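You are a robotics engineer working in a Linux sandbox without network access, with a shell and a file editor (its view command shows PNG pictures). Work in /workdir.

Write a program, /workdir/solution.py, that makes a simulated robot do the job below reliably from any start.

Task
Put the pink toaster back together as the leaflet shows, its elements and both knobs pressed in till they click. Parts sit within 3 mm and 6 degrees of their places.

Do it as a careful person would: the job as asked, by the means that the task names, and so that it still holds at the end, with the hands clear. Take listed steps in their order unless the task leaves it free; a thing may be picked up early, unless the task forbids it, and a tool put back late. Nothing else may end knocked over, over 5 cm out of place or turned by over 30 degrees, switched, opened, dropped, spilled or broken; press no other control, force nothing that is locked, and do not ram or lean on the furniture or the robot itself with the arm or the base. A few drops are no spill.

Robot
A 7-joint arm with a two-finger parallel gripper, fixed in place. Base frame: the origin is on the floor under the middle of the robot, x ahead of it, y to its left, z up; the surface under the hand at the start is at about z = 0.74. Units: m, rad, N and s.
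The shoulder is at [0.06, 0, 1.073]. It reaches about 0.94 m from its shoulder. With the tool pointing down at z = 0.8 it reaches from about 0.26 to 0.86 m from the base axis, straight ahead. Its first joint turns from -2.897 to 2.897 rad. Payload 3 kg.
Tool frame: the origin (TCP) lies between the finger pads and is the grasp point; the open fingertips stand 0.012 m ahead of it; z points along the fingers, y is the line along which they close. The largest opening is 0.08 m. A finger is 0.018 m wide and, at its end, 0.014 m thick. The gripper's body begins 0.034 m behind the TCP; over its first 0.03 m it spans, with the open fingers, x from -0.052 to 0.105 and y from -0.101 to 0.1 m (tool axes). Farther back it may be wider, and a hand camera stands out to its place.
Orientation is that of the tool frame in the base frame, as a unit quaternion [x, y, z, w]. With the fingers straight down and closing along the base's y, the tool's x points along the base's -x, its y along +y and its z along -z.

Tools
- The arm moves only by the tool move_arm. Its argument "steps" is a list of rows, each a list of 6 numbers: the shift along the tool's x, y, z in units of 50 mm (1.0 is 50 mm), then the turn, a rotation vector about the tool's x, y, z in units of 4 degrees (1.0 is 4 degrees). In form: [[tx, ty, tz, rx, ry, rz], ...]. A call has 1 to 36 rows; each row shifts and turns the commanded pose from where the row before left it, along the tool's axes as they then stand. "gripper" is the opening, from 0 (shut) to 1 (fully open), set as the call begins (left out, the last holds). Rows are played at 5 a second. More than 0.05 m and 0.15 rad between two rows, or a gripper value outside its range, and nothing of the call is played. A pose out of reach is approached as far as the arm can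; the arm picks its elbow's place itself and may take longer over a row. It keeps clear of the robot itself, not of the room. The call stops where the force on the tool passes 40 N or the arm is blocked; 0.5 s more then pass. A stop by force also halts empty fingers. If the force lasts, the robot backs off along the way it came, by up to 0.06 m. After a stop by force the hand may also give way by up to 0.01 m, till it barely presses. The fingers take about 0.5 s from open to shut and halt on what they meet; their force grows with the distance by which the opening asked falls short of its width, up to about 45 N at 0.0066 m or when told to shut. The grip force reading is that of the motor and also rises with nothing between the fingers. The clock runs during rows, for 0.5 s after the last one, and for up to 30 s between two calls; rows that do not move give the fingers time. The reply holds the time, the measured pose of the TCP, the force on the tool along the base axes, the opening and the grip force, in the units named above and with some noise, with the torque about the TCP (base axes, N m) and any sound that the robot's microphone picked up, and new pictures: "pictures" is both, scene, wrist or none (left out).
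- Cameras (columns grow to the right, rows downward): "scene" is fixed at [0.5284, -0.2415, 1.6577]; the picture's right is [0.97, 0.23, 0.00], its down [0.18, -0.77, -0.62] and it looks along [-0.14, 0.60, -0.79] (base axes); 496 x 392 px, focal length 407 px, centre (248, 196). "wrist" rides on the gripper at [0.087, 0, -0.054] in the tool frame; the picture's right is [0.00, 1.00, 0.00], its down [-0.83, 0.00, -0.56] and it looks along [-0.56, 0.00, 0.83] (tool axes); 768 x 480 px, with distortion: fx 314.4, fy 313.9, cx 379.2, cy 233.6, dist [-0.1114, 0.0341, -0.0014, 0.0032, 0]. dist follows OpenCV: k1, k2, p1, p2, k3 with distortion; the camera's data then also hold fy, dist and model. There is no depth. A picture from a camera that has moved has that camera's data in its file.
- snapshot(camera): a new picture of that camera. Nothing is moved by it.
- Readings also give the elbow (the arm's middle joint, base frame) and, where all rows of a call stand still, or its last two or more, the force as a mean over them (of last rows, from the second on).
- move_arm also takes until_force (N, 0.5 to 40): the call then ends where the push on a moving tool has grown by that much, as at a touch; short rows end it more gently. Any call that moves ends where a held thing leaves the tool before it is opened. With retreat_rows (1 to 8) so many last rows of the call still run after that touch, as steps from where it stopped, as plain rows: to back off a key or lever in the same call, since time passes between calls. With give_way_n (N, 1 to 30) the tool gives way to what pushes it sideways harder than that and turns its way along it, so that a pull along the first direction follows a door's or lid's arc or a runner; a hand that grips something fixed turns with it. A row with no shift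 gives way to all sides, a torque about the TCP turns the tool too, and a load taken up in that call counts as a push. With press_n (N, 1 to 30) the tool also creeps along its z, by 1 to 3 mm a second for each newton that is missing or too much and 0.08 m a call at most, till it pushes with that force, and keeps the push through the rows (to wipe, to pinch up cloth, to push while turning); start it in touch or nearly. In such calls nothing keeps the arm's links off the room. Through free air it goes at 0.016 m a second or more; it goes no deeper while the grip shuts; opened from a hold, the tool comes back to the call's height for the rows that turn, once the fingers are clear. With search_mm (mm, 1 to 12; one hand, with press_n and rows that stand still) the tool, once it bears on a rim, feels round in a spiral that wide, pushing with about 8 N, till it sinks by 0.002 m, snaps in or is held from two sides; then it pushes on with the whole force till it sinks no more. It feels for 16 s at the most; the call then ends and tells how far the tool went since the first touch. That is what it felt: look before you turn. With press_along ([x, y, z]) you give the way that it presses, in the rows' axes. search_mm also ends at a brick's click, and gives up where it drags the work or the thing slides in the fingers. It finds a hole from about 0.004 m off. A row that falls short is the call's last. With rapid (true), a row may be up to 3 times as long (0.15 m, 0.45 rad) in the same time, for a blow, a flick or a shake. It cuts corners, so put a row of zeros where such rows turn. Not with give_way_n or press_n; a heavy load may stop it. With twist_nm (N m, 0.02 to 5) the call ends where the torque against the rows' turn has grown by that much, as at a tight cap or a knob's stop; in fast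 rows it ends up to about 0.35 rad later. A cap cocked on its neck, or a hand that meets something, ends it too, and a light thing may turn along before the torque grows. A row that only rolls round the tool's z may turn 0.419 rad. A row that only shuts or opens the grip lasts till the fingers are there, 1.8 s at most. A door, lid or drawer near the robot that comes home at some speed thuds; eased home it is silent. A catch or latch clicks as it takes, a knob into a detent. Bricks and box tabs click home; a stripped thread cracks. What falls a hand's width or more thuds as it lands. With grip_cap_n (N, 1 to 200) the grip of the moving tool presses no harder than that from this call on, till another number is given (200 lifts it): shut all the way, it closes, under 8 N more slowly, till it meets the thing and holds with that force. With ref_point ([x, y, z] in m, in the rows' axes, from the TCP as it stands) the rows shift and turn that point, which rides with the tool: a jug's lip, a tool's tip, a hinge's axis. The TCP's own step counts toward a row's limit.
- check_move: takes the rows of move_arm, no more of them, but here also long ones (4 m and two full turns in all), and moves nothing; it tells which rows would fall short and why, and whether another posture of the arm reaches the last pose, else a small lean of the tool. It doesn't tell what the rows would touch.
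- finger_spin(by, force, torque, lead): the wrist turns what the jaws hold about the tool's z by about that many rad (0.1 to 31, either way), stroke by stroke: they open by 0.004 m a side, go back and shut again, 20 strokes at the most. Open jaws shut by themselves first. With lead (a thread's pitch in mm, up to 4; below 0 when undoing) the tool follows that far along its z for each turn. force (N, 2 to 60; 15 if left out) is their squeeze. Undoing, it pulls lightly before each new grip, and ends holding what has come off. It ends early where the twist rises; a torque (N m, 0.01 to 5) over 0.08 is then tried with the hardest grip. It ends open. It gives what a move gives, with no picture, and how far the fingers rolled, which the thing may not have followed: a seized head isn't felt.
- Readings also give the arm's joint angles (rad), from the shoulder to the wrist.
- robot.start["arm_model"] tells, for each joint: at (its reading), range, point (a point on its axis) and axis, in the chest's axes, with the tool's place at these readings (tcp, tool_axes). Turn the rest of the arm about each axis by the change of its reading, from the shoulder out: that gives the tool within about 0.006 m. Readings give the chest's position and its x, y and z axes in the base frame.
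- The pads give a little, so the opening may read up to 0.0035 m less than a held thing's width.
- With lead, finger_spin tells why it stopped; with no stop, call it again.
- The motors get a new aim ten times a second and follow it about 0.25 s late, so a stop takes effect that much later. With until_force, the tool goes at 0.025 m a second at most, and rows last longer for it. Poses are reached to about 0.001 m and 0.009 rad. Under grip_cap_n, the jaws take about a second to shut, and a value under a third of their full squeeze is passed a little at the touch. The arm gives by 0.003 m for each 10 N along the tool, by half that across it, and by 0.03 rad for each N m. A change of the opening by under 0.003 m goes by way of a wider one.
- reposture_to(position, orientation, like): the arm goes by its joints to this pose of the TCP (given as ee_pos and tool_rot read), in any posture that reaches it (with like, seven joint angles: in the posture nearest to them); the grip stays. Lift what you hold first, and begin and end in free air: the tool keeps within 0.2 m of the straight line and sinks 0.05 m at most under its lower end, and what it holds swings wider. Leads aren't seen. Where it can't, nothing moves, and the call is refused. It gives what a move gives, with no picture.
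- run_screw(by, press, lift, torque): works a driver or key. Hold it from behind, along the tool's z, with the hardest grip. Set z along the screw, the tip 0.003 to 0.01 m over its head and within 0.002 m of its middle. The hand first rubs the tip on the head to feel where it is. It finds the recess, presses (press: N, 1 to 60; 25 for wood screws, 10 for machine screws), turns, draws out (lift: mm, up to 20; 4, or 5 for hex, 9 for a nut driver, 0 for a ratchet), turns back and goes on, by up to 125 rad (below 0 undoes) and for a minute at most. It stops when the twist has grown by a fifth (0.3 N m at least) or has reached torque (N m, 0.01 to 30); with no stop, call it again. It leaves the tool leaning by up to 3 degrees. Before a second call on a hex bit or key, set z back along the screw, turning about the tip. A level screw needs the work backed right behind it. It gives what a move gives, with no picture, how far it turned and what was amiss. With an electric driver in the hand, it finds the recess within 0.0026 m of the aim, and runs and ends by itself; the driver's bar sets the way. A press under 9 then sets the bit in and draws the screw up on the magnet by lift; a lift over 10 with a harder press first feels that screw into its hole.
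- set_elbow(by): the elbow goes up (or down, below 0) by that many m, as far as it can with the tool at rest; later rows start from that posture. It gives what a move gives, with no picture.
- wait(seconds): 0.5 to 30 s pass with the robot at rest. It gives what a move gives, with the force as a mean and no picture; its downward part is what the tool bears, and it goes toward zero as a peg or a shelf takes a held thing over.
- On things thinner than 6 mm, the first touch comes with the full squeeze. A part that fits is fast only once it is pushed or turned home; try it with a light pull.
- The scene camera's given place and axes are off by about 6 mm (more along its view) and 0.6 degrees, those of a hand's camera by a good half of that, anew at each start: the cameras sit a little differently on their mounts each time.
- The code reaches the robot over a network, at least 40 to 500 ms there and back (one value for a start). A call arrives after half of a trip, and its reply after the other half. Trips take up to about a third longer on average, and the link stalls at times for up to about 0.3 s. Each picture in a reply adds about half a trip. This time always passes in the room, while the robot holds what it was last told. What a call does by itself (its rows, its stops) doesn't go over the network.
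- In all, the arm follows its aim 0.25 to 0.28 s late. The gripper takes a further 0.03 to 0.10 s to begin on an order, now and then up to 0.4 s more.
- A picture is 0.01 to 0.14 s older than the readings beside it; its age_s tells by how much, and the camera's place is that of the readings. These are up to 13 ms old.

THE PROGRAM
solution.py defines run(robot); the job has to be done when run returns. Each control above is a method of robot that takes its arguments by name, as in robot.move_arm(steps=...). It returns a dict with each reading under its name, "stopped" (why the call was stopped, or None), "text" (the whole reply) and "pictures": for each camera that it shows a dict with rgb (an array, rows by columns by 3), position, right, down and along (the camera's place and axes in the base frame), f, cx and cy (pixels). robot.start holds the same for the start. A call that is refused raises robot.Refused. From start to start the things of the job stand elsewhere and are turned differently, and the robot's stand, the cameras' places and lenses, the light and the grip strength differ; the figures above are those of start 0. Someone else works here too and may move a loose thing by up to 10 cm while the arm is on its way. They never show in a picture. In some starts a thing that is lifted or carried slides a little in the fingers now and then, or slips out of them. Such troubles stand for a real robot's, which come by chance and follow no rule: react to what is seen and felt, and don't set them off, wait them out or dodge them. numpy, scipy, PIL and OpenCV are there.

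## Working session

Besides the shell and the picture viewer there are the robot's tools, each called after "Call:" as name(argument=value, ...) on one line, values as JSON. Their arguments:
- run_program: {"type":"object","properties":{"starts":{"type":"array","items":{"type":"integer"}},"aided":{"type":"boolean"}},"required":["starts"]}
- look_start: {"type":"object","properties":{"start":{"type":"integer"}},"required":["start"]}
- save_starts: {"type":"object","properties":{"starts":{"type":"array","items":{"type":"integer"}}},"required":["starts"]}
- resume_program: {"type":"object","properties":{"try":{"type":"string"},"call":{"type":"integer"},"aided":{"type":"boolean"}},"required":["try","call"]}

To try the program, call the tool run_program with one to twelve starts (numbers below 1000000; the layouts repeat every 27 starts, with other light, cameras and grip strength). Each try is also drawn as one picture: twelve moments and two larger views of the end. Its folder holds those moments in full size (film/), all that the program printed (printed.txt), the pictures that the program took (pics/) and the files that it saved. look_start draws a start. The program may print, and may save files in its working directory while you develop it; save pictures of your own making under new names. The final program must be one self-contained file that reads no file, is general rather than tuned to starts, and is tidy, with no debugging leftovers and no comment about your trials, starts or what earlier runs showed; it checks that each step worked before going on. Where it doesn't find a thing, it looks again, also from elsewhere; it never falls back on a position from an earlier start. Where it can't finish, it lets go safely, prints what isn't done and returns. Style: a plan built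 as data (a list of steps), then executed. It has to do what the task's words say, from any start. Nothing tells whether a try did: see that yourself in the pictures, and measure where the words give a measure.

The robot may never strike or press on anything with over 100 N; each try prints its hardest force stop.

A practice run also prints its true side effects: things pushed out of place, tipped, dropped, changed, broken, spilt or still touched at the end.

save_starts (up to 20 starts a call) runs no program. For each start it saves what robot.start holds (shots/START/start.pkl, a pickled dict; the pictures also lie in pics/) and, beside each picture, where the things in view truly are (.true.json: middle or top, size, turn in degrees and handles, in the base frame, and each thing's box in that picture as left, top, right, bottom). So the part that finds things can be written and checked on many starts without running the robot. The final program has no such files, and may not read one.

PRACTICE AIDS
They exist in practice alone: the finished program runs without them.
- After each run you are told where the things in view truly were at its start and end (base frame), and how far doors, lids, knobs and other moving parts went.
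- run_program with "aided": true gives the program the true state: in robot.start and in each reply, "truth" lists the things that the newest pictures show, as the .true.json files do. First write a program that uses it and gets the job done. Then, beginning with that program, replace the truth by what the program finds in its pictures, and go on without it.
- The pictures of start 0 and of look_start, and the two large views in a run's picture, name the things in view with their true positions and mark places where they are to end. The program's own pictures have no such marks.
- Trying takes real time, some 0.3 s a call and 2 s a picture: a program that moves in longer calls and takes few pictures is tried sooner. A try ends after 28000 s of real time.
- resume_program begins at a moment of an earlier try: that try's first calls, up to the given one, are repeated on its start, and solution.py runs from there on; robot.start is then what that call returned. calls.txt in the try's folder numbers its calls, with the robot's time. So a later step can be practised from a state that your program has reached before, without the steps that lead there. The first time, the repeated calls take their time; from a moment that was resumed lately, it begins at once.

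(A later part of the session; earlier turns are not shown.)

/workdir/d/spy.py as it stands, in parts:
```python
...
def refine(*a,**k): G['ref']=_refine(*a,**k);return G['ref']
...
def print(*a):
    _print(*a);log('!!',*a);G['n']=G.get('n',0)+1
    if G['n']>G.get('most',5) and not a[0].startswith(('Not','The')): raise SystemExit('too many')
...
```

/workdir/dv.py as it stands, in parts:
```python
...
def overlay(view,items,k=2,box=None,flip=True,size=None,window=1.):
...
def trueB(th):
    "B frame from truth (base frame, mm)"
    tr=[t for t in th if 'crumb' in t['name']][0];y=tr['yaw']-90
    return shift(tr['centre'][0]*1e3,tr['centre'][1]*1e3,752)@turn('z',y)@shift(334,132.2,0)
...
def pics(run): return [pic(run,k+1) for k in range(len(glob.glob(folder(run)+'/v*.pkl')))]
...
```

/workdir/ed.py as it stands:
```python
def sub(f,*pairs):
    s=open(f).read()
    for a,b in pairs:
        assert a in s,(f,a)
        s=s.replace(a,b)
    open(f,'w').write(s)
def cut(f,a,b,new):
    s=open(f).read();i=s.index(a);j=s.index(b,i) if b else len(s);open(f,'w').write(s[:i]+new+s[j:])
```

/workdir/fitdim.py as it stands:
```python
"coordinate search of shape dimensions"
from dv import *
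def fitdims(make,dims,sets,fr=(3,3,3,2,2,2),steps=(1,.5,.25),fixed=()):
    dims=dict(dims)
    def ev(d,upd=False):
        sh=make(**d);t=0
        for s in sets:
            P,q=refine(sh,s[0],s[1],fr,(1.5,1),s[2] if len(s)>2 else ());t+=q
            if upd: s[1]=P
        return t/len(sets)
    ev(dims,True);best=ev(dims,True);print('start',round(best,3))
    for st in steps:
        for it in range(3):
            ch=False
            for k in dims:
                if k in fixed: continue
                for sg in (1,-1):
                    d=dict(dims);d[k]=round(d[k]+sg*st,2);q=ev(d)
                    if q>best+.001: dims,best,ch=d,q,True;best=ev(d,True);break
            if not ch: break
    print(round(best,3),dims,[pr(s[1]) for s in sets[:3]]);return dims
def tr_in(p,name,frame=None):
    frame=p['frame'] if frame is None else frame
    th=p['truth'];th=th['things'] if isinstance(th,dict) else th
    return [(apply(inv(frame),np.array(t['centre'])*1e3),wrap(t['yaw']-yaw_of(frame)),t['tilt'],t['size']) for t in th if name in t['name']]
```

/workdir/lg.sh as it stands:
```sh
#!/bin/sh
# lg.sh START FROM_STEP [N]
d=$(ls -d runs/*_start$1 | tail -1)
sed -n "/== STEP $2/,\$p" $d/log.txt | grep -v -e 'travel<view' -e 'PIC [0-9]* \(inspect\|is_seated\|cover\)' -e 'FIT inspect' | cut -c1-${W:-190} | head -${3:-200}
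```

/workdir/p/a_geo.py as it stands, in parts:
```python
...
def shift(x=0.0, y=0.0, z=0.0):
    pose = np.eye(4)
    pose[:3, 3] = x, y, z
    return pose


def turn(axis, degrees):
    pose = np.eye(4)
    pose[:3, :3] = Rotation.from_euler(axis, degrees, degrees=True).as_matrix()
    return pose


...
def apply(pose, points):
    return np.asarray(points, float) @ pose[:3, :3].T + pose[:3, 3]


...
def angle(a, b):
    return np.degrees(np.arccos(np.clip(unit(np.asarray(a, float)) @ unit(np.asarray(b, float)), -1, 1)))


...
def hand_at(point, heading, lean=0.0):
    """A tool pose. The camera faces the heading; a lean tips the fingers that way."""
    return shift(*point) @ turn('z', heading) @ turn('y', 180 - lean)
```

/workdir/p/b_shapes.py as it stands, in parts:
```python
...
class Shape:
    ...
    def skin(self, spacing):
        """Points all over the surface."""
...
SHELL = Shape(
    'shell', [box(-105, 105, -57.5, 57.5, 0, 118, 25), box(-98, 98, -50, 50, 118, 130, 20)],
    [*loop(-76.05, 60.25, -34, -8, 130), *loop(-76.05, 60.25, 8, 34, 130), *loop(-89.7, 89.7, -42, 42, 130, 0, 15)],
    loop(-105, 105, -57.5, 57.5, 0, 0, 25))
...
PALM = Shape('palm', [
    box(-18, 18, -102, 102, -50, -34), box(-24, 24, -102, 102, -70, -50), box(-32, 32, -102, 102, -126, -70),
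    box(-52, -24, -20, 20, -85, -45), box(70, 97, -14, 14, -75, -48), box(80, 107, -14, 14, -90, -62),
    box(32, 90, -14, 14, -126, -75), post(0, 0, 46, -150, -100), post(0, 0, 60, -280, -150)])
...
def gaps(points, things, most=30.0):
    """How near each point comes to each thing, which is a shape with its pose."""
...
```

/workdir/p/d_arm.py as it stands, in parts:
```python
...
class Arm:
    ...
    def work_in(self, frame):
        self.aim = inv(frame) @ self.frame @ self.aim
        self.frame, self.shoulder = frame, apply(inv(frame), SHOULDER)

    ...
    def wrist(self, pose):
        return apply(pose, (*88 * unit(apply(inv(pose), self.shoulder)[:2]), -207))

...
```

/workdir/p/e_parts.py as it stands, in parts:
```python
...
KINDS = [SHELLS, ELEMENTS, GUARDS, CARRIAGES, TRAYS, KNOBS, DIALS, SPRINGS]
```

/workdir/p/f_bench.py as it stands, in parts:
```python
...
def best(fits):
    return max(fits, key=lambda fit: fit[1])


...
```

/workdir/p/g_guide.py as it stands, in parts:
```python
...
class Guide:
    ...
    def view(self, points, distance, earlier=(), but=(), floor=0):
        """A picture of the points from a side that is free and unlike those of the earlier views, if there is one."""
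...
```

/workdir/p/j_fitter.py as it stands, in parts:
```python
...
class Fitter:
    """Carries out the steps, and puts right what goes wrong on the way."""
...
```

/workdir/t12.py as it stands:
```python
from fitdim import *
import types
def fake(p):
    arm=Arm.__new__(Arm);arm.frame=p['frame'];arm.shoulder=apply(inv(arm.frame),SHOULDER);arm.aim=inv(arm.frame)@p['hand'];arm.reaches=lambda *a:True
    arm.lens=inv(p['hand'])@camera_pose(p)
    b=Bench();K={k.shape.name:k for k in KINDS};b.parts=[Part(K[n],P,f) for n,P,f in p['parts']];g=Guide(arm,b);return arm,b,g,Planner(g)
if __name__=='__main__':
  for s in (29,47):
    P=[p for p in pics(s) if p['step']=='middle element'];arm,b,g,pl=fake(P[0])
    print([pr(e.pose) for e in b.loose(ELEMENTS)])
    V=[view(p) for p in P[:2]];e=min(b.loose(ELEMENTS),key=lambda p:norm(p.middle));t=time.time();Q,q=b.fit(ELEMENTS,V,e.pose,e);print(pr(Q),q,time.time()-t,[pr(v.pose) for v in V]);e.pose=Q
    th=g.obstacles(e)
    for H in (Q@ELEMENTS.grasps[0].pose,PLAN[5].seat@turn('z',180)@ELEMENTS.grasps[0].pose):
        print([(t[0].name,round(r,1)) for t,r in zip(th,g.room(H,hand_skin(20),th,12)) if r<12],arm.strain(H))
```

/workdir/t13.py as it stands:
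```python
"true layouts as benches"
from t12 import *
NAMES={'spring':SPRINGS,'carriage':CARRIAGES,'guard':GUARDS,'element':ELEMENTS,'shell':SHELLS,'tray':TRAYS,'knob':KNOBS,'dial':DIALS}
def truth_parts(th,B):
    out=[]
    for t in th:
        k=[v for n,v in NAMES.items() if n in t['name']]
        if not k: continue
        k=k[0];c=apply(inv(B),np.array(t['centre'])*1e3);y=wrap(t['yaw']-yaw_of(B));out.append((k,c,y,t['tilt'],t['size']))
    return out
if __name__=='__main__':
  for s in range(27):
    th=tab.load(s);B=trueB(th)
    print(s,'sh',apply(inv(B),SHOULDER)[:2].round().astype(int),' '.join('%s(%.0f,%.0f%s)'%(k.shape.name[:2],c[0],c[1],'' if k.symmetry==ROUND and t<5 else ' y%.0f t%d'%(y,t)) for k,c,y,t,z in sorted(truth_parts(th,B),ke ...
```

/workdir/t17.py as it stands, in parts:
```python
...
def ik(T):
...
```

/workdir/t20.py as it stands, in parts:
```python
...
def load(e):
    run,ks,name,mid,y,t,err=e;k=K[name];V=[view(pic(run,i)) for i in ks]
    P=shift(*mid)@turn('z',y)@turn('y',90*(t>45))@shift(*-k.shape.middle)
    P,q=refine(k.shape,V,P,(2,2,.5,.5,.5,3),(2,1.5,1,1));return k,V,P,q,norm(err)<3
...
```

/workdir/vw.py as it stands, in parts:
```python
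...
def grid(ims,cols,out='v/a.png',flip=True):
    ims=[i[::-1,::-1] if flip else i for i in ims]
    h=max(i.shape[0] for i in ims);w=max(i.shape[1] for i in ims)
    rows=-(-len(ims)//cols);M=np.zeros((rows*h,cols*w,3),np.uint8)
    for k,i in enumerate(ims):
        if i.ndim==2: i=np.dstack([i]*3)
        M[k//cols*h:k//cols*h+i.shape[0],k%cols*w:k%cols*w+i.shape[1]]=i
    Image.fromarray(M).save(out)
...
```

```bash
cd /workdir; cp solution.py src/sol_017.py; for s in 299 306 308 321 301 324; do echo "== $s $(tail -1 runs/017_start$s/log.txt) elbow $(grep -c set_elbow runs/017_start$s/log.txt)"; grep -h 'HELD' runs/017_start$s/log.txt | sed 's/.*HELD //; s/\[.*\] y\(.*\) t\(.*\) true/ y\1 t\2 /' | tr '\n' ';'; echo; done
```

```text
== 299 END cpu 115 wall 828 elbow 4
spring  y-150 t0 +[0.1 -0.1 -1.3] y-154 t0;spring  y105 t0 +[1. -0.1 -0.7] y69 t1;carriage  y0 t0 +[-0.1 0.4 -0.1] y0 t0;guard  y-0 t0 +[1.1 -0.2 -0.8] y-180 t0;guard  y180 t0 +[0.9 -0.9 -0.7] y-180 t2;element  y180 t0 +[1. 0.1 -0.5] y-180 t1;element  y180 t0 +[1.1 -0.1 -0.8] y-180 t0;element  y180 t0 +[0.8 -0.1 -0.2] y-180 t0;shell  y-0 t0 +[-0. 0.5 -1.2] y0 t0;tray  y0 t0 +[-0.4 -0.1 -1.6] y0 t0;knob  y180 t0 +[-1.1 0.1 -1.4] y-127 t0;dial  y0 t0 +[0.4 0.2 -0.7] y-15 t1;
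== 306 END cpu 229 wall 867 elbow 2
spring  y105 t0 +[0.5 -0.4 -0.3] y-54 t0;spring  y105 t0 +[-0.5 0.4 -0.5] y-148 t0;carriage  y-0 t0 +[-0.2 -0.3 -1.6] y0 t1;guard  y-0 t0 +[-0.3 0.8 -0.3] y-180 t2;guard  y180 t0 +[0.2 -0.1 -0.4] y0 t0;element  y180 t0 +[-0. 0.4 -0.7] y-180 t0;element  y180 t0 +[0.1 -0.7 0.2] y-180 t0;element  y180 t0 +[-0.5 -0.2 -0.3] y-180 t1;
== 308 END cpu 115 wall 1114 elbow 4
spring  y-150 t0 +[0.5 -0.2 -1. ] y127 t0;spring  y105 t0 +[0.8 0.4 0.2] y17 t1;carriage  y-0 t0 +[0.1 -0. -1. ] y-0 t1;guard  y-0 t0 +[-0.6 -0.1 -0.6] y180 t0;guard  y-180 t0 +[-0.9 -0. -1.1] y180 t0;element  y180 t0 +[0.1 -0. -0.6] y180 t0;element  y180 t0 +[0.3 -0.8 -1.1] y180 t0;element  y-180 t0 +[-0.5 0.5 -0.7] y180 t0;shell  y0 t0 +[1.3 -0.5 -0.7] y-0 t0;tray  y-0 t0 +[-0.1 0.2 -1.8] y-0 t1;knob  y-180 t0 +[-1.2 -0.2 -0.1] y108 t0;dial  y0 t0 +[0.4 0.4 -0.8] y152 t0;
== 321 END cpu 142 wall 1172 elbow 10
spring  y-150 t0 +[-0.6 0.5 -0.8] y-58 t0;spring  y-105 t0 +[-2.3 0.2 -0.4] y178 t2;carriage  y-0 t0 +[-0.1 -0.2 -0.4] y0 t1;guard  y-0 t0 +[0.3 -0.1 -1. ] y-180 t0;guard  y-180 t0 +[-0.1 0.4 4.9] y0 t0;guard  y-180 t0 +[0.8 -0.3 4.3] y0 t1;guard  y180 t0 +[0.4 0.2 3.9] y0 t1;guard  y180 t0 +[0.4 -0.6 -0.2] y0 t0;element  y180 t0 +[0.3 0. -0.5] y-180 t0;element  y180 t0 +[0.4 0.3 -1. ] y-180 t1;element  y180 t0 +[0.1 0.3 0.1] y179 t0;shell  y0 t0 +[2.9 -0.7 -1.6] y0 t2;tray  y0 t0 +[-0.1 -0. -0.6] y0 t1;knob  y-180 t0 +[-0.1 -0.4 -0.7] y89 t0;dial  y30 t0 +[-0.9 0. -0.1] y-164 t0;
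== 301 END cpu 225 wall 1321 elbow 56
spring  y-150 t0 +[-0.9 -0.3 0.5] y-128 t1;spring  y-105 t0 +[0.1 0.3 0. ] y-145 t0;carriage  y0 t0 +[0.6 0.1 -0.2] y0 t1;guard  y-0 t0 +[-0.5 -0.2 0.1] y-180 t1;guard  y-180 t0 +[0.5 0.3 -0.4] y-180 t0;element  y180 t0 +[0.3 -0.3 0.1] y-180 t1;element  y-180 t0 +[-0.1 -0.3 0.9] y-180 t1;element  y180 t0 +[0.2 -0.6 0.6] y-180 t0;shell  y0 t0 +[-0.2 0. -0.6] y0 t1;tray  y-0 t0 +[-0.6 -0.1 -0.5] y0 t1;knob  y180 t0 +[-0.1 0.1 -0.5] y-61 t1;dial  y-0 t0 +[0.3 -0.2 0.8] y-110 t0;
== 324 END cpu 209 wall 1670 elbow 9
spring  y105 t0 +[-0.5 -0.5 2. ] y128 t1;spring  y-105 t0 +[0.2 0.2 0.2] y-38 t1;carriage  y0 t0 +[-0.8 -0.2 -0.8] y0 t0;guard  y-0 t0 +[0.5 0.3 -0.6] y-180 t0;guard  y180 t0 +[-0. -0.3 5.5] y-180 t0;guard  y-180 t0 +[-0.5 -0.4 5.8] y-180 t1;guard  y-180 t1 +[-1.6 -0.5 6. ] y-180 t1;guard  y180 t0 +[0.1 0. 0.5] y-180 t0;element  y180 t0 +[0.7 0.3 0.8] y-180 t0;element  y-180 t0 +[0.4 0.4 0.7] y-180 t0;element  y180 t0 +[-0.1 -0.2 7.2] y-180 t0;element  y-180 t0 +[-0.6 0.5 10.3] y-180 t0;shell  y0 t0 +[-0.1 -0.6 -0.2] y0 t1;tray  y0 t0 +[-0.2 0. 1.5] y0 t3;tray  y-0 t0 +[-0.3 -0.1 2.3] y0 t3;tray  y-0 t0 +[-0.8 0. 1.7] y0 t3;tray  y0 t0 +[-1.1 0.6 0.2] y0 t1;knob  y-180 t0 +[1. -0.2 -1. ] y34 t0;dial  y0 t0 +[0.3 0.3 -0.5] y43 t0;
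```

View /workdir/runs/017_start299/film.png

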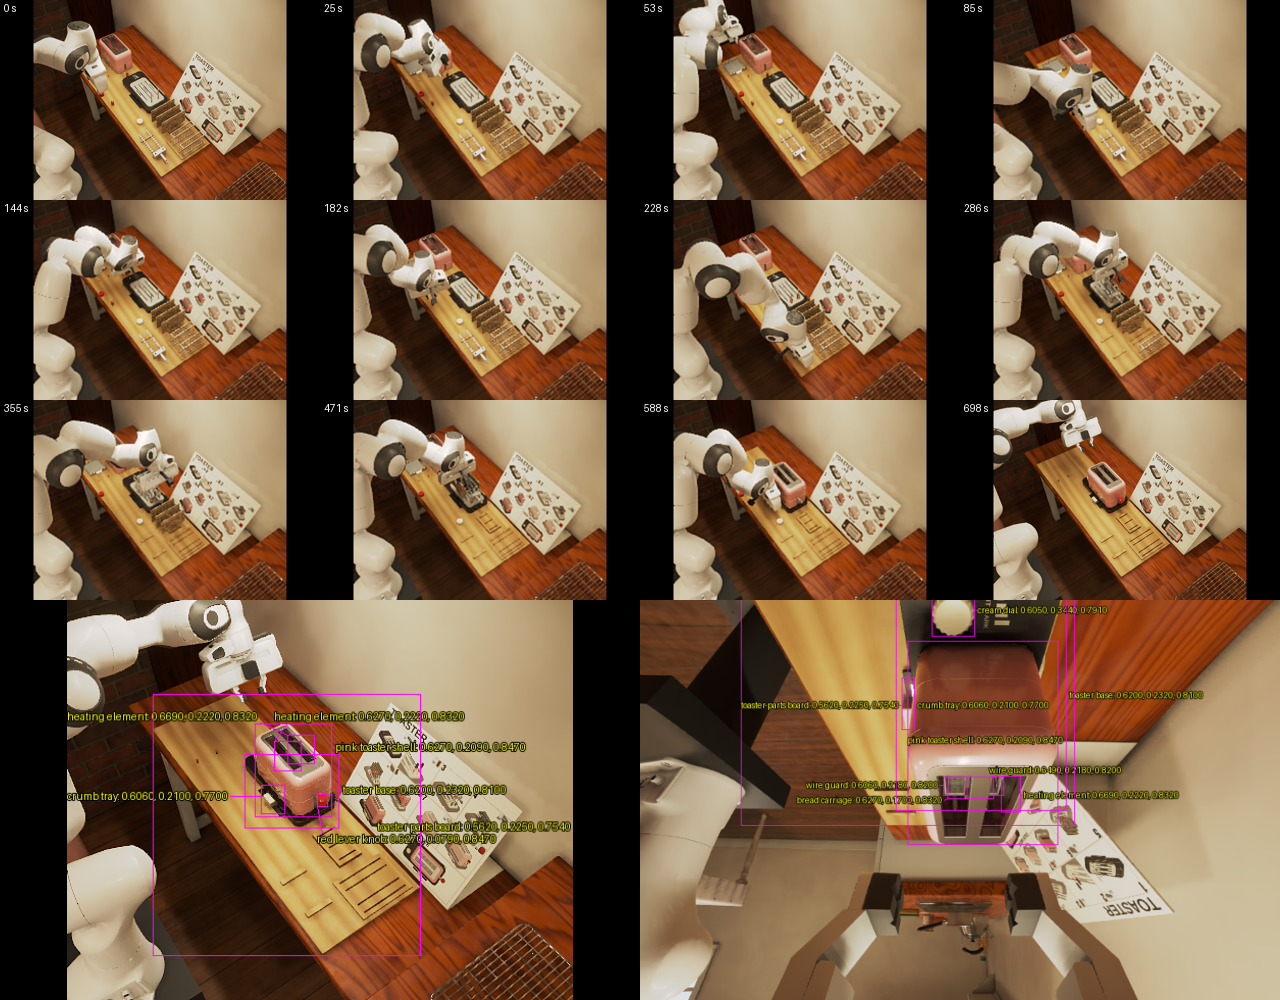

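```bash
cd /workdir; W=170 ./lg.sh 324 'front spring' 28 | grep -v settle; echo ......; W=150 ./lg.sh 324 'front element' 34 | tail -22; echo ......;  W=150 ./lg.sh 324 'crumb tray' 42 | tail -32 | grep -v settle
```

```text
== STEP front spring cpu 94 wall 305
INSPECT True spring [-249 105 3] y-0 t0 true+[-0.1 0.2 0. ] y155 t0
PLAN spring seat 1 None
PLAN spring park 5 None
PLAN spring park 8 None
PLAN spring seat 1 ['knob'] None
PLAN spring park 5 ['knob'] None
PLAN spring park 8 ['knob'] None
PLAN spring seat 1 ['tray'] None
PLAN spring park 5 ['tray'] None
PLAN spring park 31 ['tray'] None
PLAN spring seat 1 ['shell'] g2 [-249 103 16] h90 l25 -> [99 -22 92] h15 l25
INSPECT True shell [-311 6 65] y0 t1 true+[-1.1 -0.5 0.3] y0 t0
PLAN shell park 12 g4 [-312 5 127] h180 l-1 -> [80 -155 127] h180 l0
114 t244 travel<take [-311.2 5.3 170.3] h180 l-0 e[0.5 -0.2 -1.4] F[-1 0 0] w26.1 q[1.2 0.8 0.3 1.4 -0.2 1.1 -0.8] b60
115 PIC 30 verify
SHOWS True 0.68 shell [-311 6 65] y0 t1 true+[-1.1 -0.5 0.3] y0 t0 d [-0.7 -0.5 0.6]
116 t245 take<park [-311.1 5.3 170.4] h180 l-0 F[0 0 0] w26.1
121 t252 creep<take [-311.4 6.1 127.7] h180 l-1 e[-0.1 0.6 1. ] F[-1 1 0] w26.1
122 t254 grip<take [-311.5 5.8 127.8] h180 l-1 F[0 -1 0] w15.7
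123 t256 take<park [-310.2 5.4 147.2] h180 l-1 e[1.2 -0.4 -0.1] F[1 0 -3] w15.7
124 t258 travel<set_down [-250.6 -18.2 272.5] h180 l-1 e[-330.9 136.8 119.4] F[1 2 4] w0.0 q[1.1 0.5 0.3 1.6 -0.2 1.1 -0.9] b64 stopped in row 8: the held thing left the 
!! front spring: the shell slipped out of the fingers
125 t260 recover<complete [-253. -19.3 319.2] h180 l-1 e[-2.4 -1.1 -3.3] F[0 1 0] w0.0
......
454 t916 grip<take [268. -12.4 93.9] h90 l0 F[0 0 0] w2.4
455 t918 take<insert [268.8 -12.5 114.8] h90 l1 e[0.9 0.1 0.9] F[0 0 0] w2.4
456 t922 travel<insert [11.9 -41.3 217. ] h180 l0 e[0.1 0.7 -0.3] F[0 0 -1] w2.1 q[0.7 0.2 0.2 2.2 -0. 0.8 -1.3] b48
457 PIC 76 insert HELD element [12 -41 171] y180 t0 true+[-0.1 -0.2 7.2] y-180 t0
458 t924 settle<feed [11.9 -41.3 216.9] h180 l0 e[0.1 0.7 -0.4] F[0 1 0] w2.1
459 t928 creep<advance [12. -42. 137.2] h180 l0 e[0.1 -0.2 -0.5] F[0 -1 0] w1.6 ['snap']
460 t929 settle<feed [11.8 -42. 137.1] h180 l0 e[0. 0. -0.2] F[0 -1 -1] w1.6
461 t931 creep<advance [11.8 -42. 137.1] h180 l-0 e[0. 0. 8.6] F[2 0 0] w1.6 stopped in row 4: TOUCH
462 t932 creep<advance [11.7 -42. 137.1] h180 l-0 e[-0.1 -0. 8.6] F[0 0 0] w1.6 stopped in row 4: TOUCH
463 t938 feed<insert [11.8 -42.2 137. ] h180 l-0 F[0 1 7] w1.6 stopped in row 10: it sank and bears again, or is held from two sides [[-0.0002, -0.000
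464 t939 creep<advance [11.7 -42.2 137. ] h180 l-0 e[-0.1 0.1 8.7] F[0 1 0] w1.6 stopped in row 4: TOUCH
465 t941 creep<advance [11.7 -42.2 137. ] h180 l-0 e[-0.1 0.1 8.7] F[-1 1 0] w1.6 stopped in row 5: TOUCH
466 t948 feed<insert [11.8 -42.4 136.9] h180 l-0 F[0 1 8] w1.6 stopped in row 10: it sank and bears again, or is held from two sides [[-0.0001, -0.000
467 t949 creep<advance [11.7 -42.3 136.9] h180 l-0 e[-0.1 0.1 8.6] F[0 0 1] w1.6 stopped in row 4: TOUCH
468 t951 creep<advance [11.7 -42.3 136.9] h180 l-0 e[-0.1 0.1 8.6] F[1 0 0] w1.6 stopped in row 4: TOUCH
469 t956 feed<insert [11.8 -42.5 136.8] h180 l-0 F[0 -1 7] w1.6 stopped in row 10: it sank and bears again, or is held from two sides [[-0.0002, -0.00
470 t958 creep<advance [11.8 -42.5 136.8] h180 l-0 e[0. 0. 17.5] F[0 1 1] w1.6 stopped in row 5: TOUCH
471 t959 creep<advance [11.8 -42.5 136.8] h180 l-0 e[0. 0. 17.5] F[0 4 0] w1.6 stopped in row 5: TOUCH
472 t962 creep<advance [11.9 -42.6 136.8] h180 l-0 e[0.1 -0.1 17.5] F[0 3 0] w1.6 stopped in row 8: TOUCH
473 t964 creep<advance [11.9 -42.6 136.8] h180 l-0 e[0.1 -0.1 17.5] F[0 3 1] w1.6 stopped in row 8: TOUCH
474 t968 creep<advance [12. -43.6 136.3] h180 l-0 e[0.1 -1.1 17. ] F[-1 0 1] w1.6 stopped in row 13: TOUCH ['pop']
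475 t970 insert<work_toward [12.6 -43.7 218.5] h180 l-0 e[0.6 -0.1 1.2] F[0 0 0] w1.6
......
545 t1088 creep<take [-57.1 -187.4 19.9] h165 l-25 e[-0. 0.3 0.2] F[0 0 0] w48.6
546 t1089 grip<take [-57.1 -187.5 20. ] h165 l-25 F[0 0 0] w33.1
547 t1091 take<park [-57.6 -187.2 40.3] h165 l-25 e[-0.5 0.4 0.5] F[0 0 0] w33.1
548 t1094 travel<set_down [-139. -174.9 44.7] h165 l-25 e[1.1 0.1 0.3] F[0 0 -1] w33.1 q[1.4 0.5 0.1 2.2 -0.4 0.9 -0.4] b49
549 t1096 creep<set_down [-140.3 -174.9 25.3] h165 l-25 e[-0.6 0. -0.2] F[1 0 0] w33.1
550 t1098 creep<set_down [-140.3 -174.7 20.1] h165 l-25 e[-0.4 0.3 4.7] F[0 0 1] w33.1 stopped in row 6: TOUCH
551 t1099 creep<set_down [-140.3 -174.7 20.1] h165 l-25 e[-0.4 0.3 4.7] F[0 -1 2] w33.1 stopped in row 4: TOUCH
552 t1100 let_go<set_down [-140.3 -174.7 20.1] h165 l-25 e[0. 0. 0.] F[0 0 0] w33.1
553 t1102 grip<let_go [-140.3 -174.7 20.2] h165 l-25 F[0 0 0] w42.1
554 t1104 let_go<set_down [-140.2 -176. 60.2] h165 l-25 e[0.1 -1.3 0.1] F[0 1 0] w42.1
INSPECT True knob [-181 105 1] y112 t90 true+[-0.9 0.5 -0.1] y26 t90
INSPECT True dial [-140 -174 9] y165 t0 true+[-0.6 -0.3 -0.5] y72 t0
INSPECT True tray [-333 -132 9] y90 t1 true+[-1.3 -0.4 0.6] y90 t0
PLAN tray seat 1 g0 [-273 -132 16] h180 l1 -> [23 -118 26] h90 l0
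575 t1138 travel<take [-273.9 -133.1 59.7] h180 l1 e[-0.8 -0.8 -0.8] F[0 0 0] w50.0 q[1.2 0.6 0.3 2. -0.3 0.6 -0.7] b32
576 PIC 96 verify
SHOWS True 0.44 tray [-333 -132 9] y90 t1 true+[-1.3 -0.4 0.6] y90 t0 d [0.7 0.1 -0.1]
577 t1140 take<insert [-273.9 -133.2 59.7] h180 l1 F[0 0 0] w50.0
579 t1144 creep<take [-272.9 -132.3 16.3] h180 l1 e[0.3 0.1 0.9] F[0 1 0] w50.0
580 t1145 grip<take [-272.9 -131.9 16.4] h180 l1 F[0 0 0] w35.7
581 t1147 take<insert [-273.1 -131.6 36. ] h180 l1 e[-0.1 0.6 0.1] F[-1 1 0] w35.7
582 t1152 travel<insert [24. -217.7 27.7] h90 l-0 e[0.6 -0.5 0.8] F[0 1 -1] w35.7 q[0.9 0.3 0.1 2.7 -0.2 0.1 0.4] b8
583 PIC 97 insert HELD tray [24 -158 19] y0 t0 true+[-0.2 0. 1.5] y0 t3
588 t1159 creep<advance [23.3 -205.1 26.5] h90 l0 e[-0.3 -8.7 -0.8] F[0 -1 0] w35.7 stopped in row 5: TOUCH
589 t1161 creep<advance [23.1 -205.1 26.6] h90 l0 e[-0.5 -8.6 -0.7] F[0 -2 0] w35.7 stopped in row 2: TOUCH
590 t1162 insert<work_toward [23.5 -217. 27.7] h90 l0 e[0.4 0.3 1.1] F[1 0 -1] w35.7
```

```bash
cd /workdir; grep -h -B4 -A3 'not where it was' runs/017_start{321,301,324}/log.txt | grep -e INSPECT -e '!!' -e SHOWS| cut -c1-150; grep -h -e 'INSPECT False' runs/017_start*/log.txt | cut -c1-120; grep set_elbow runs/017_start301/log.txt | head -12 | cut -c1-150; W=150 ./lg.sh 306 'shell' 12
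```

```text
!! crumb tray: the tray is not where it was
INSPECT True guard [60 -176 61] y-40 t90 true+[0.3 -0.3 0.3] y139 t90
!! front guard: the guard is not where it was
!! crumb tray: the tray is not where it was
!! dial: the dial is not where it was
INSPECT False guard [59 -175 62] y-54 t90 true+[0.9 -0.6 0. ] y139 t90
INSPECT False tray [-332 -132 9] y90 t0 true+[27.2 46.8 0.5] y88 t0
INSPECT False tray [-332 -132 9] y90 t1 true+[-29.9 42.8 0.9] y90 t0
INSPECT False dial [-141 -174 9] y0 t0 true+[65.3 33.2 -0.1] y73 t0
33 set_elbow t58 [1.2 0.7 0.7 1.5 -0.7 1. -1.8] > [1.4 0.6 0.4 1.5 -0.4 0.9 -1.9] dp [-0.1 0.2 0.5]
52 set_elbow t84 [1.1 -1. -1.2 3. -1.1 1. 0.2] > [0.8 -0.7 -0.8 3. -0.7 0.6 -0.1] dp [0.6 0.7 0. ]
56 set_elbow t89 [2.5 -0.7 -2.3 1.8 -0.5 0.9 -0.9] > [2.8 -0.5 -2.7 1.8 -0.2 0.8 -1.1] dp [0. -0.2 0.5]
60 set_elbow t95 [2.8 -0.7 -2.2 1.8 -1.1 0.9 1.4] > [2.8 -0.7 -2.2 1.8 -1. 0.9 1.3] dp [0. -0.2 0.2]
64 set_elbow t129 [2.3 -0.8 -2.1 1.8 -0.7 1.1 0.8] > [2.7 -0.5 -2.5 1.9 -0.3 1. 0.6] dp [0.1 0.5 0.2]
68 set_elbow t138 [2.4 -0.6 -2.2 2.1 -1.3 0.9 -1.3] > [2.7 -0.4 -2.5 2.1 -1. 0.7 -1.4] dp [0.2 0.2 0.4]
72 set_elbow t145 [2.6 -0.4 -2. 2.2 -1. 0.9 -1.2] > [2.7 -0.4 -2.1 2.2 -1. 0.9 -1.2] dp [0. 0. 0.]
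76 set_elbow t150 [2.2 -0.4 -2. 2.3 -0.4 0.7 -0.7] > [2.6 -0.2 -2.3 2.3 -0.1 0.6 -0.9] dp [0. 0.1 0.1]
83 set_elbow t166 [2.6 0.6 -2.1 2.9 0.9 0.7 -0.5] > [2.8 0.5 -2.3 2.9 0.7 0.6 -0.4] dp [0.1 0. 0. ]
89 set_elbow t190 [2.2 0.5 -1.3 2.5 0.8 1.1 0. ] > [1.6 0.2 -0.7 2.5 0.5 0.9 0.3] dp [0.2 -0.1 0. ]
137 set_elbow t256 [1.7 0.4 -0.9 2.1 0.4 1.1 -3.2] > [1.5 0.3 -0.8 2.1 0.4 1.1 -3.1] dp [0.2 0.1 -0.3]
153 set_elbow t278 [1.3 -0.3 -0.9 2.7 -1. 0.8 -1.2] > [1. -0.2 -0.6 2.7 -0.9 0.7 -1.2] dp [-0.1 0.2 0.1]
== STEP shell cpu 118 wall 670
INSPECT True shell [-311 5 65] y-1 t1 true+[-0.2 0.7 -0. ] y0 t0
PLAN shell seat 1 None
PLAN shell park 52 None
PLAN shell seat 1 ['tray'] None
PLAN shell park 50 ['tray'] None
PLAN shell seat 1 ['dial'] None
PLAN shell park 56 ['dial'] None
PLAN shell seat 1 ['tray', 'dial'] None
PLAN shell park 50 ['tray', 'dial'] None
!! shell: there is no way to take the shell
333 t627 recover<complete [-311.8 -140.7 288.8] h90 l21 e[0.8 0.7 1.9] F[-1 -1 0] w79.7
```

```bash
cd /workdir
cat > t15.py <<'E'
from t12 import *
K={k.shape.name:k for k in KINDS}
def inhand(kind,v,hand,hold):
    sh=kind.shape;guess=hand@hold
    starts=[shift(z=-d)@hand@turn('y',a)@hold for d in (0,3,6,9) for a in (-3,0,3)]
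    P,q=best(refine(sh,[v],s,(1.5,.4,2,.4,2,.4),(3,2,1.5,1,1),axes=s@inv(hold)) for s in starts)
    return P,q,refine(sh,[v],guess,(.3,.3,.3,.2,.2,.2),(1.5,1),axes=hand)[1]
if __name__=='__main__':
  R={};ims=[]
  for s in map(int,sys.argv[1:]):
    for p in pics(s):
        if p['tag']!='insert': continue
        n,hold=p['held'];k=K[n];v=view(p);g=v.hand@hold;P,q,q0=inhand(k,v,v.hand,hold);m=apply(P,k.shape.middle)
        T=tr_in(p,n)
        if not T: continue
        t=min(T,key=lambda t:norm(t[0]-m));ax=v.hand[:3,:3]
        f=lambda d:'%.1f,%.1f,%.1f'%tuple(d@ax)
        e0=t[0]-apply(g,k.shape.middle)
        R.setdefault(n,[]).append('%s(%.2f)>%s t%.0f/%.0f(%.2f)'%(f(e0),q0,f(t[0]-m),angle(P[:3,2],(0,0,1)),t[2],q))
        if s==324 and (norm(e0)>4 or t[2]>2 or n in('spring','knob','dial')): ims.append(overlay(v,[(k.shape,P)],k=1,box=(270,0,570,530),flip=False))
  for n,r in R.items(): print(n,'  '.join(r))
  grid([ims[i] for i in (0,3,6,8,10,11)],6,flip=False)
E
python3 t15.py 324 321 299
```

```text
spring -0.5,-0.5,2.0(0.19)>0.7,-0.5,-0.3 t3/1(0.32)  0.2,0.2,0.2(0.29)>0.9,0.1,-2.0 t4/1(0.40)  -0.6,0.5,-0.8(0.18)>0.3,0.3,-0.9 t3/0(0.36)  -2.3,0.2,-0.4(0.14)>-1.7,0.2,-0.4 t3/2(0.18)  0.1,-0.1,-1.3(0.20)>0.7,-0.0,-1.5 t3/0(0.26)  1.0,-0.1,-0.7(0.26)>1.6,-0.1,-0.8 t3/1(0.33)
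carriage -0.8,-0.2,-0.8(0.46)>-0.4,-0.0,-0.2 t0/0(0.53)  -0.1,-0.2,-0.4(0.49)>0.6,-0.1,-0.2 t0/1(0.54)  -0.1,0.4,-0.1(0.57)>0.1,0.2,-0.2 t0/0(0.60)
guard 0.5,0.3,-0.6(0.48)>-0.4,-0.0,-0.1 t0/0(0.54)  -0.0,-0.3,5.5(0.35)>-0.8,-0.3,0.1 t0/0(0.54)  -0.5,-0.4,5.8(0.41)>-0.7,-0.3,0.3 t1/1(0.52)  -1.6,-0.5,6.0(0.36)>-0.5,-0.2,1.1 t2/1(0.59)  0.1,0.0,0.5(0.48)>-0.6,0.4,0.4 t0/0(0.55)  0.3,-0.1,-1.0(0.49)>-0.6,-0.1,-0.8 t0/0(0.57)  -0.1,0.4,4.9(0.38)>-0.3,0.3,-0.6 t0/0(0.56)  0.8,-0.3,4.3(0.35)>0.2,-0.2,-0.2 t1/1(0.50)  0.4,0.2,3.9(0.35)>-0.2,0.1,0.3 t1/1(0.52)  0.4,-0.6,-0.2(0.48)>0.2,-0.5,-0.1 t0/0(0.52)  1.1,-0.2,-0.8(0.59)>0.7,0.0,-0.5 t0/0(0.59)  0.9,-0.9,-0.7(0.45)>0.5,-0.9,0.0 t1/2(0.48)
element 0.7,0.3,0.8(0.53)>3.6,0.1,-1.0 t4/0(0.56)  0.4,0.4,0.7(0.40)>1.4,0.0,-1.6 t1/0(0.45)  -0.1,-0.2,7.2(0.28)>-0.2,-0.2,-1.8 t1/0(0.56)  -0.6,0.5,10.3(0.17)>-2.0,0.2,1.0 t2/0(0.49)  0.3,0.0,-0.5(0.50)>1.0,0.1,-0.8 t0/0(0.56)  0.4,0.3,-1.0(0.28)>-2.1,0.1,-1.0 t3/1(0.30)  0.1,0.3,0.1(0.26)>0.5,0.3,-5.7 t1/0(0.34)  1.0,0.1,-0.5(0.53)>1.2,0.2,-0.5 t0/1(0.57)  1.1,-0.1,-0.8(0.31)>-1.4,-0.3,-10.1 t3/0(0.41)  0.8,-0.1,-0.2(0.25)>1.4,0.1,-8.4 t0/0(0.35)
shell -0.1,-0.6,-0.2(0.57)>0.2,-0.5,0.4 t1/1(0.61)  2.9,-0.7,-1.6(0.06)>1.1,-0.6,-0.5 t2/2(0.51)  -0.0,0.5,-1.2(0.04)>-0.2,0.6,-0.1 t0/0(0.51)
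tray -0.2,0.0,1.5(0.23)>0.3,-0.1,-5.0 t0/3(0.47)  -0.3,-0.1,2.3(0.21)>0.5,0.0,-0.8 t2/3(0.47)  -0.8,0.0,1.7(0.23)>-0.5,0.1,-4.7 t0/3(0.35)  -1.1,0.6,0.2(0.39)>0.0,0.6,3.0 t3/1(0.47)  -0.1,-0.0,-0.6(0.45)>0.4,-0.4,2.3 t3/1(0.47)  -0.4,-0.1,-1.6(0.36)>0.1,-0.4,-1.4 t0/0(0.45)
knob 1.0,-0.2,-1.0(0.43)>1.4,-0.2,-0.2 t3/0(0.51)  -0.1,-0.4,-0.7(0.09)>0.6,-0.4,0.2 t0/0(0.56)  -1.1,0.1,-1.4(0.10)>0.1,0.1,-0.6 t0/0(0.56)
dial 0.3,0.3,-0.5(0.24)>0.4,0.3,0.2 t1/0(0.53)  -0.9,0.0,-0.1(0.17)>0.8,-0.0,-0.0 t3/0(0.52)  0.4,0.2,-0.7(0.39)>0.5,0.1,-0.4 t0/1(0.44)
```

View /workdir/v/a.png

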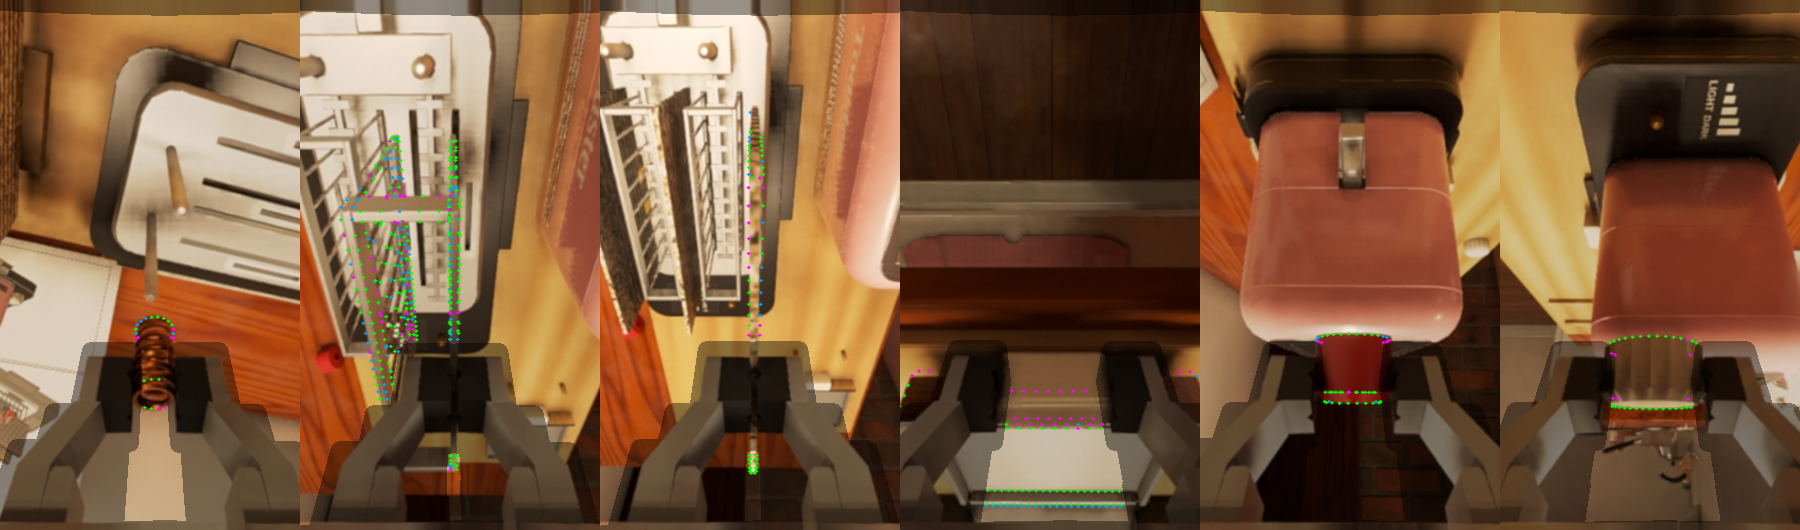

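```bash
cd /workdir; python3 - <<'E'
from ed import *
cut('t15.py',"    starts=[","    return P,q","""    fr=(1,.4,1,.4,1,.4)
    starts=[shift(z=-d)@hand@turn('y',a) for d in range(-1,12,2) for a in range(-6,7)]
    starts.sort(key=lambda s:-refine(sh,[v],s@hold,fr,(2.5,),axes=s)[1])
    P,q=best(refine(sh,[v],s@hold,fr,(2,1.5,1,1),axes=s) for s in starts[:4])
""")
sub('t15.py',("        n,hold=p['held'];","        if p['held'][0] in('spring','element','knob','dial'): continue\n        n,hold=p['held'];"),("  grid([","  #grid(["))
E
time python3 t15.py 324 321 299 301 308 306 278 291
```

```text
carriage -0.8,-0.2,-0.8(0.46)>-0.5,0.0,-0.1 t0/0(0.53)  -0.1,-0.2,-0.4(0.49)>0.5,-0.1,-0.1 t0/1(0.54)  -0.1,0.4,-0.1(0.57)>-0.0,0.2,-0.1 t0/0(0.60)  0.6,0.1,-0.2(0.44)>0.5,-0.0,0.4 t0/1(0.49)  0.1,-0.0,-1.0(0.54)>0.1,-0.5,-0.3 t1/1(0.60)  -0.2,-0.3,-1.6(0.19)>-0.3,-0.5,-0.0 t1/1(0.47)  0.3,-0.2,-0.8(0.49)>0.3,-0.1,-0.1 t0/0(0.60)  0.1,0.2,-1.0(0.57)>0.9,0.1,-0.9 t0/0(0.63)
guard 0.5,0.3,-0.6(0.48)>-0.4,-0.0,0.0 t0/0(0.54)  -0.0,-0.3,5.5(0.35)>-0.7,-0.3,0.3 t0/0(0.54)  -0.5,-0.4,5.8(0.41)>-0.6,-0.2,0.4 t1/1(0.53)  -1.6,-0.5,6.0(0.36)>-0.3,-0.2,1.0 t2/1(0.59)  0.1,0.0,0.5(0.48)>-0.5,0.5,0.1 t0/0(0.55)  0.3,-0.1,-1.0(0.49)>-0.5,-0.1,-0.6 t0/0(0.57)  -0.1,0.4,4.9(0.38)>-0.1,0.3,-0.8 t0/0(0.55)  0.8,-0.3,4.3(0.35)>0.1,-0.2,-0.2 t1/1(0.50)  0.4,0.2,3.9(0.35)>-0.1,0.1,0.5 t1/1(0.52)  0.4,-0.6,-0.2(0.48)>0.1,-0.6,0.2 t0/0(0.52)  1.1,-0.2,-0.8(0.59)>0.7,-0.0,-0.8 t0/0(0.59)  0.9,-0.9,-0.7(0.45)>0.8,-0.9,0.3 t1/2(0.49)  -0.5,-0.2,0.1(0.52)>-0.3,0.2,0.7 t1/1(0.52)  0.5,0.3,-0.4(0.41)>0.4,0.2,1.1 t0/0(0.52)  -0.6,-0.1,-0.6(0.55)>-0.4,-0.3,-0.2 t0/0(0.56)  -0.9,-0.0,-1.1(0.52)>-0.7,-0.2,-0.6 t0/0(0.54)  -0.3,0.8,-0.3(0.32)>0.7,0.5,1.5 t2/2(0.37)  0.2,-0.1,-0.4(0.42)>-0.7,-0.3,0.5 t0/0(0.51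)  0.4,0.3,-0.3(0.46)>-0.8,0.4,-0.1 t0/0(0.53)  -0.0,0.3,-0.2(0.50)>-0.3,0.2,0.8 t0/0(0.54)  0.4,-0.3,-1.8(0.55)>-0.3,-0.6,-0.9 t0/0(0.61)  -1.1,-0.1,-0.6(0.55)>-0.8,-0.1,-1.0 t0/0(0.56)
shell -0.1,-0.6,-0.2(0.57)>0.2,-0.5,0.4 t1/1(0.60)  2.9,-0.7,-1.6(0.06)>1.2,-0.6,-0.5 t2/2(0.52)  -0.0,0.5,-1.2(0.04)>0.6,0.3,0.0 t0/0(0.51)  -0.2,0.0,-0.6(0.14)>-0.2,0.3,1.0 t0/1(0.52)  1.3,-0.5,-0.7(0.21)>1.0,-0.8,-1.0 t0/0(0.54)  -0.6,0.4,0.4(0.49)>-0.1,-0.2,1.0 t0/0(0.53)
tray -0.2,0.0,1.5(0.23)>0.2,-0.1,-5.0 t0/3(0.47)  -0.3,-0.1,2.3(0.21)>0.1,0.0,-3.9 t1/3(0.46)  -0.8,0.0,1.7(0.23)>-0.5,0.1,-4.3 t1/3(0.46)  -1.1,0.6,0.2(0.39)>-0.5,0.7,-0.6 t0/1(0.47)  -0.1,-0.0,-0.6(0.45)>0.1,-0.3,-1.3 t0/1(0.47)  -0.4,-0.1,-1.6(0.36)>-0.2,-0.3,-2.0 t0/0(0.51)  -0.6,-0.1,-0.5(0.09)>0.2,-0.1,-1.7 t0/1(0.50)  -0.1,0.2,-1.8(0.31)>0.4,0.1,-0.1 t2/1(0.40)  -0.1,0.1,-0.7(0.46)>0.5,0.2,0.9 t2/1(0.49)
real	0m33.847s
user	0m29.626s
sys	0m1.982s
```

```bash
cd /workdir; for s in 299 308 321 301 324; do sed -n '/STEP lever knob/,$p' runs/017_start$s/log.txt | grep -e 'creep<advance' -e 'feed<insert' -e STEP | awk '{$1="";$2="";print}' | sed 's/creep<advance//; s/stopped in row//; s/ h[-0-9]* l[-0-9]*//; s/ e\[[^]]*\]//; s/cpu.*//' | cut -c1-100 | tr '\n' '|'; echo; done; echo; grep -h 'feed<insert' runs/017_start{299,306,308,321,301}/log.txt | cut -c1-175 | head -20
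```

```text
  lever knob |   [159.6 -0.9 117.6] F[0 0 0] w25.2|   [160.8 -0.8 107.8] F[0 -1 0] w25.2|   [161. 0.3 98.9] F[0 -1 2] w25.2  11: TOUCH ['snap']|  dial |   [-116.4 -22. 61.7] F[0 0 -1] w32.5|   [-114.7 -22.7 53.8] F[2 0 0] w32.5|   [-114.2 -22.7 48.3] F[1 -1 1] w32.5  10: TOUCH ['snap']|
  lever knob |   [160.8 0.1 118.7] F[0 0 0] w24.5|   [161.5 0.2 108.5] F[0 0 0] w24.5|   [162.2 0.1 99.2] F[2 -2 4] w24.5 ['snap']|  dial |   [-116.1 -22.5 60.9] F[0 0 1] w32.7|   [-114.8 -21.9 52.6] F[3 -1 1] w32.7|   [-114.3 -21.6 47.2] F[3 1 0] w32.7  8: TOUCH ['snap']|
  lever knob |   [160.7 -0.5 116.3] F[-1 0 -1] w24.9|   [160.6 0.1 108. ] F[1 -1 1] w24.9|   [160.7 -0.1 97.8] F[1 0 3] w24.9 ['snap']|  dial |   [-114.2 -24.8 64.4] F[0 0 0] w32.4|   [-115.7 -24.8 59. ] F[1 -4 -1] w32.4  6: TOUCH|   [-115.9 -24.7 57. ] F[0 -4 2] w32.4|   [-115.8 -25.3 49.2] F[2 -4 1] w32.4  9: TOUCH ['snap']|
  lever knob |   [162.4 1. 116.2] F[0 0 0] w24.9|   [161.2 -0.1 105.4] F[0 0 1] w24.9|   [162.1 -0. 98. ] F[-1 -1 2] w24.9|   [161.9 0.1 96.7] F[-2 -2 5] w24.9 ['snap']|  dial |   [-112.1 -23.1 62.5] F[0 0 0] w32.5|   [-114.5 -21.4 54.2] F[-1 -5 2] w32.5|   [-114.5 -22.1 48.9] F[0 1 1] w32.5  8: TOUCH ['snap']|
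  lever knob |   [164.1 -0.1 119.7] F[0 0 1] w24.9|   [162.2 0. 109.9] F[-2 1 2] w24.9|   [161.4 0.6 100.3] F[-6 -1 2] w24.9 ['snap']|  dial |   [-117. -20.8 62.5] F[0 0 0] w33.0|   [-116.2 -22. 53.3] F[1 0 0] w33.0|   [-115.8 -22.1 47.3] F[1 0 0] w33.0  10: TOUCH ['snap']|

199 t343 feed<insert [15.1 -35.3 106.2] h180 l0 F[0 0 7] w2.2 stopped in row 10: it sank and bears again, or is held from two sides [[-0.003, 0.0006, -0.0078]]
265 t481 feed<insert [25. -0.2 124.6] h180 l-0 F[-1 -2 5] w2.5 stopped in row 9: it sank and bears again, or is held from two sides [[-0.0016, -0.0002, -0.0007], 'snap']
215 t438 feed<insert [17.5 -35.8 111.2] h180 l0 F[-2 0 7] w2.4 [[-0.0025, -0.0004, -0.0007]]
217 t455 feed<insert [18.1 -35. 111. ] h180 l2 F[-1 1 8] w2.4 stopped in row 10: it sank and bears again, or is held from two sides [[0.0009, -0.0009, 0.0]]
446 t735 feed<insert [9.8 -42.1 124.1] h180 l-0 F[1 -1 7] w2.2 stopped in row 7: it sank and bears again, or is held from two sides [[0.0, 0.0001, -0.0008], 'snap']
```

```bash
cd /workdir; python3 - <<'E'
from t17 import *
th=tab.load(9);B=trueB(th);st=pickle.load(open(f'shots/9/start.pkl','rb'))
f=Fitter(types.SimpleNamespace(start=st,Refused=KeyError));a=f.arm;a.work_in(B)
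for x,l in ((0,0),(10,20),(30,20),(35,27),(30,33),(38,33),(42,20),(42,30),(20,38)):
    H=shift(-312,6)@turn('z',180)@hand_at((-x,0,127),0,l)
    print(x,l,round(norm(a.wrist(H)-a.shoulder)),ik(B@H)[0],gaps(apply(H,PALM.skin(5)),[(SHELL,shift(-312,6))]).min().round(1))
E
grep -h -A9 'PLAN shell' runs/016_start291/log.txt | grep -e PLAN -e take | head -8 | cut -c1-150
```

```text
0 0 787 False 30.0
10 20 741 False 15.2
30 20 731 False 22.8
35 27 717 True 19.1
30 33 712 True 14.9
38 33 708 True 15.7
42 20 724 False 22.8
42 30 709 True 17.4
20 38 711 True 3.4
PLAN shell park 60 g5 [-302 6 128] h180 l19 -> [10 -155 127] h180 l20
95 t211 travel<take [-300.7 5.3 174.2] h180 l19 e[1.2 -1. 1.6] F[0 0 0] w26.1
97 t212 take<park [-300.6 5.2 174. ] h180 l19 F[0 0 0] w26.1
98 t214 settle<take [-303.3 7.1 151.5] h180 l19 e[-1.4 0.8 -0.1] F[0 0 0] w26.1
99 t215 settle<take [-301.5 7.1 150.9] h180 l19 e[-0.1 1.1 -0.6] F[0 0 0] w26.1
100 t216 settle<take [-302.5 5.9 150.1] h180 l19 e[-0.8 0.2 -1.2] F[-1 0 0] w26.1
101 t217 settle<take [-301.7 6.7 150.2] h180 l19 e[-0.2 0.7 -0.8] F[1 0 -1] w26.1
102 t219 creep<take [-303.2 5.5 126.5] h180 l19 e[-1.6 -0.7 -0.2] F[1 0 0] w26.1
```

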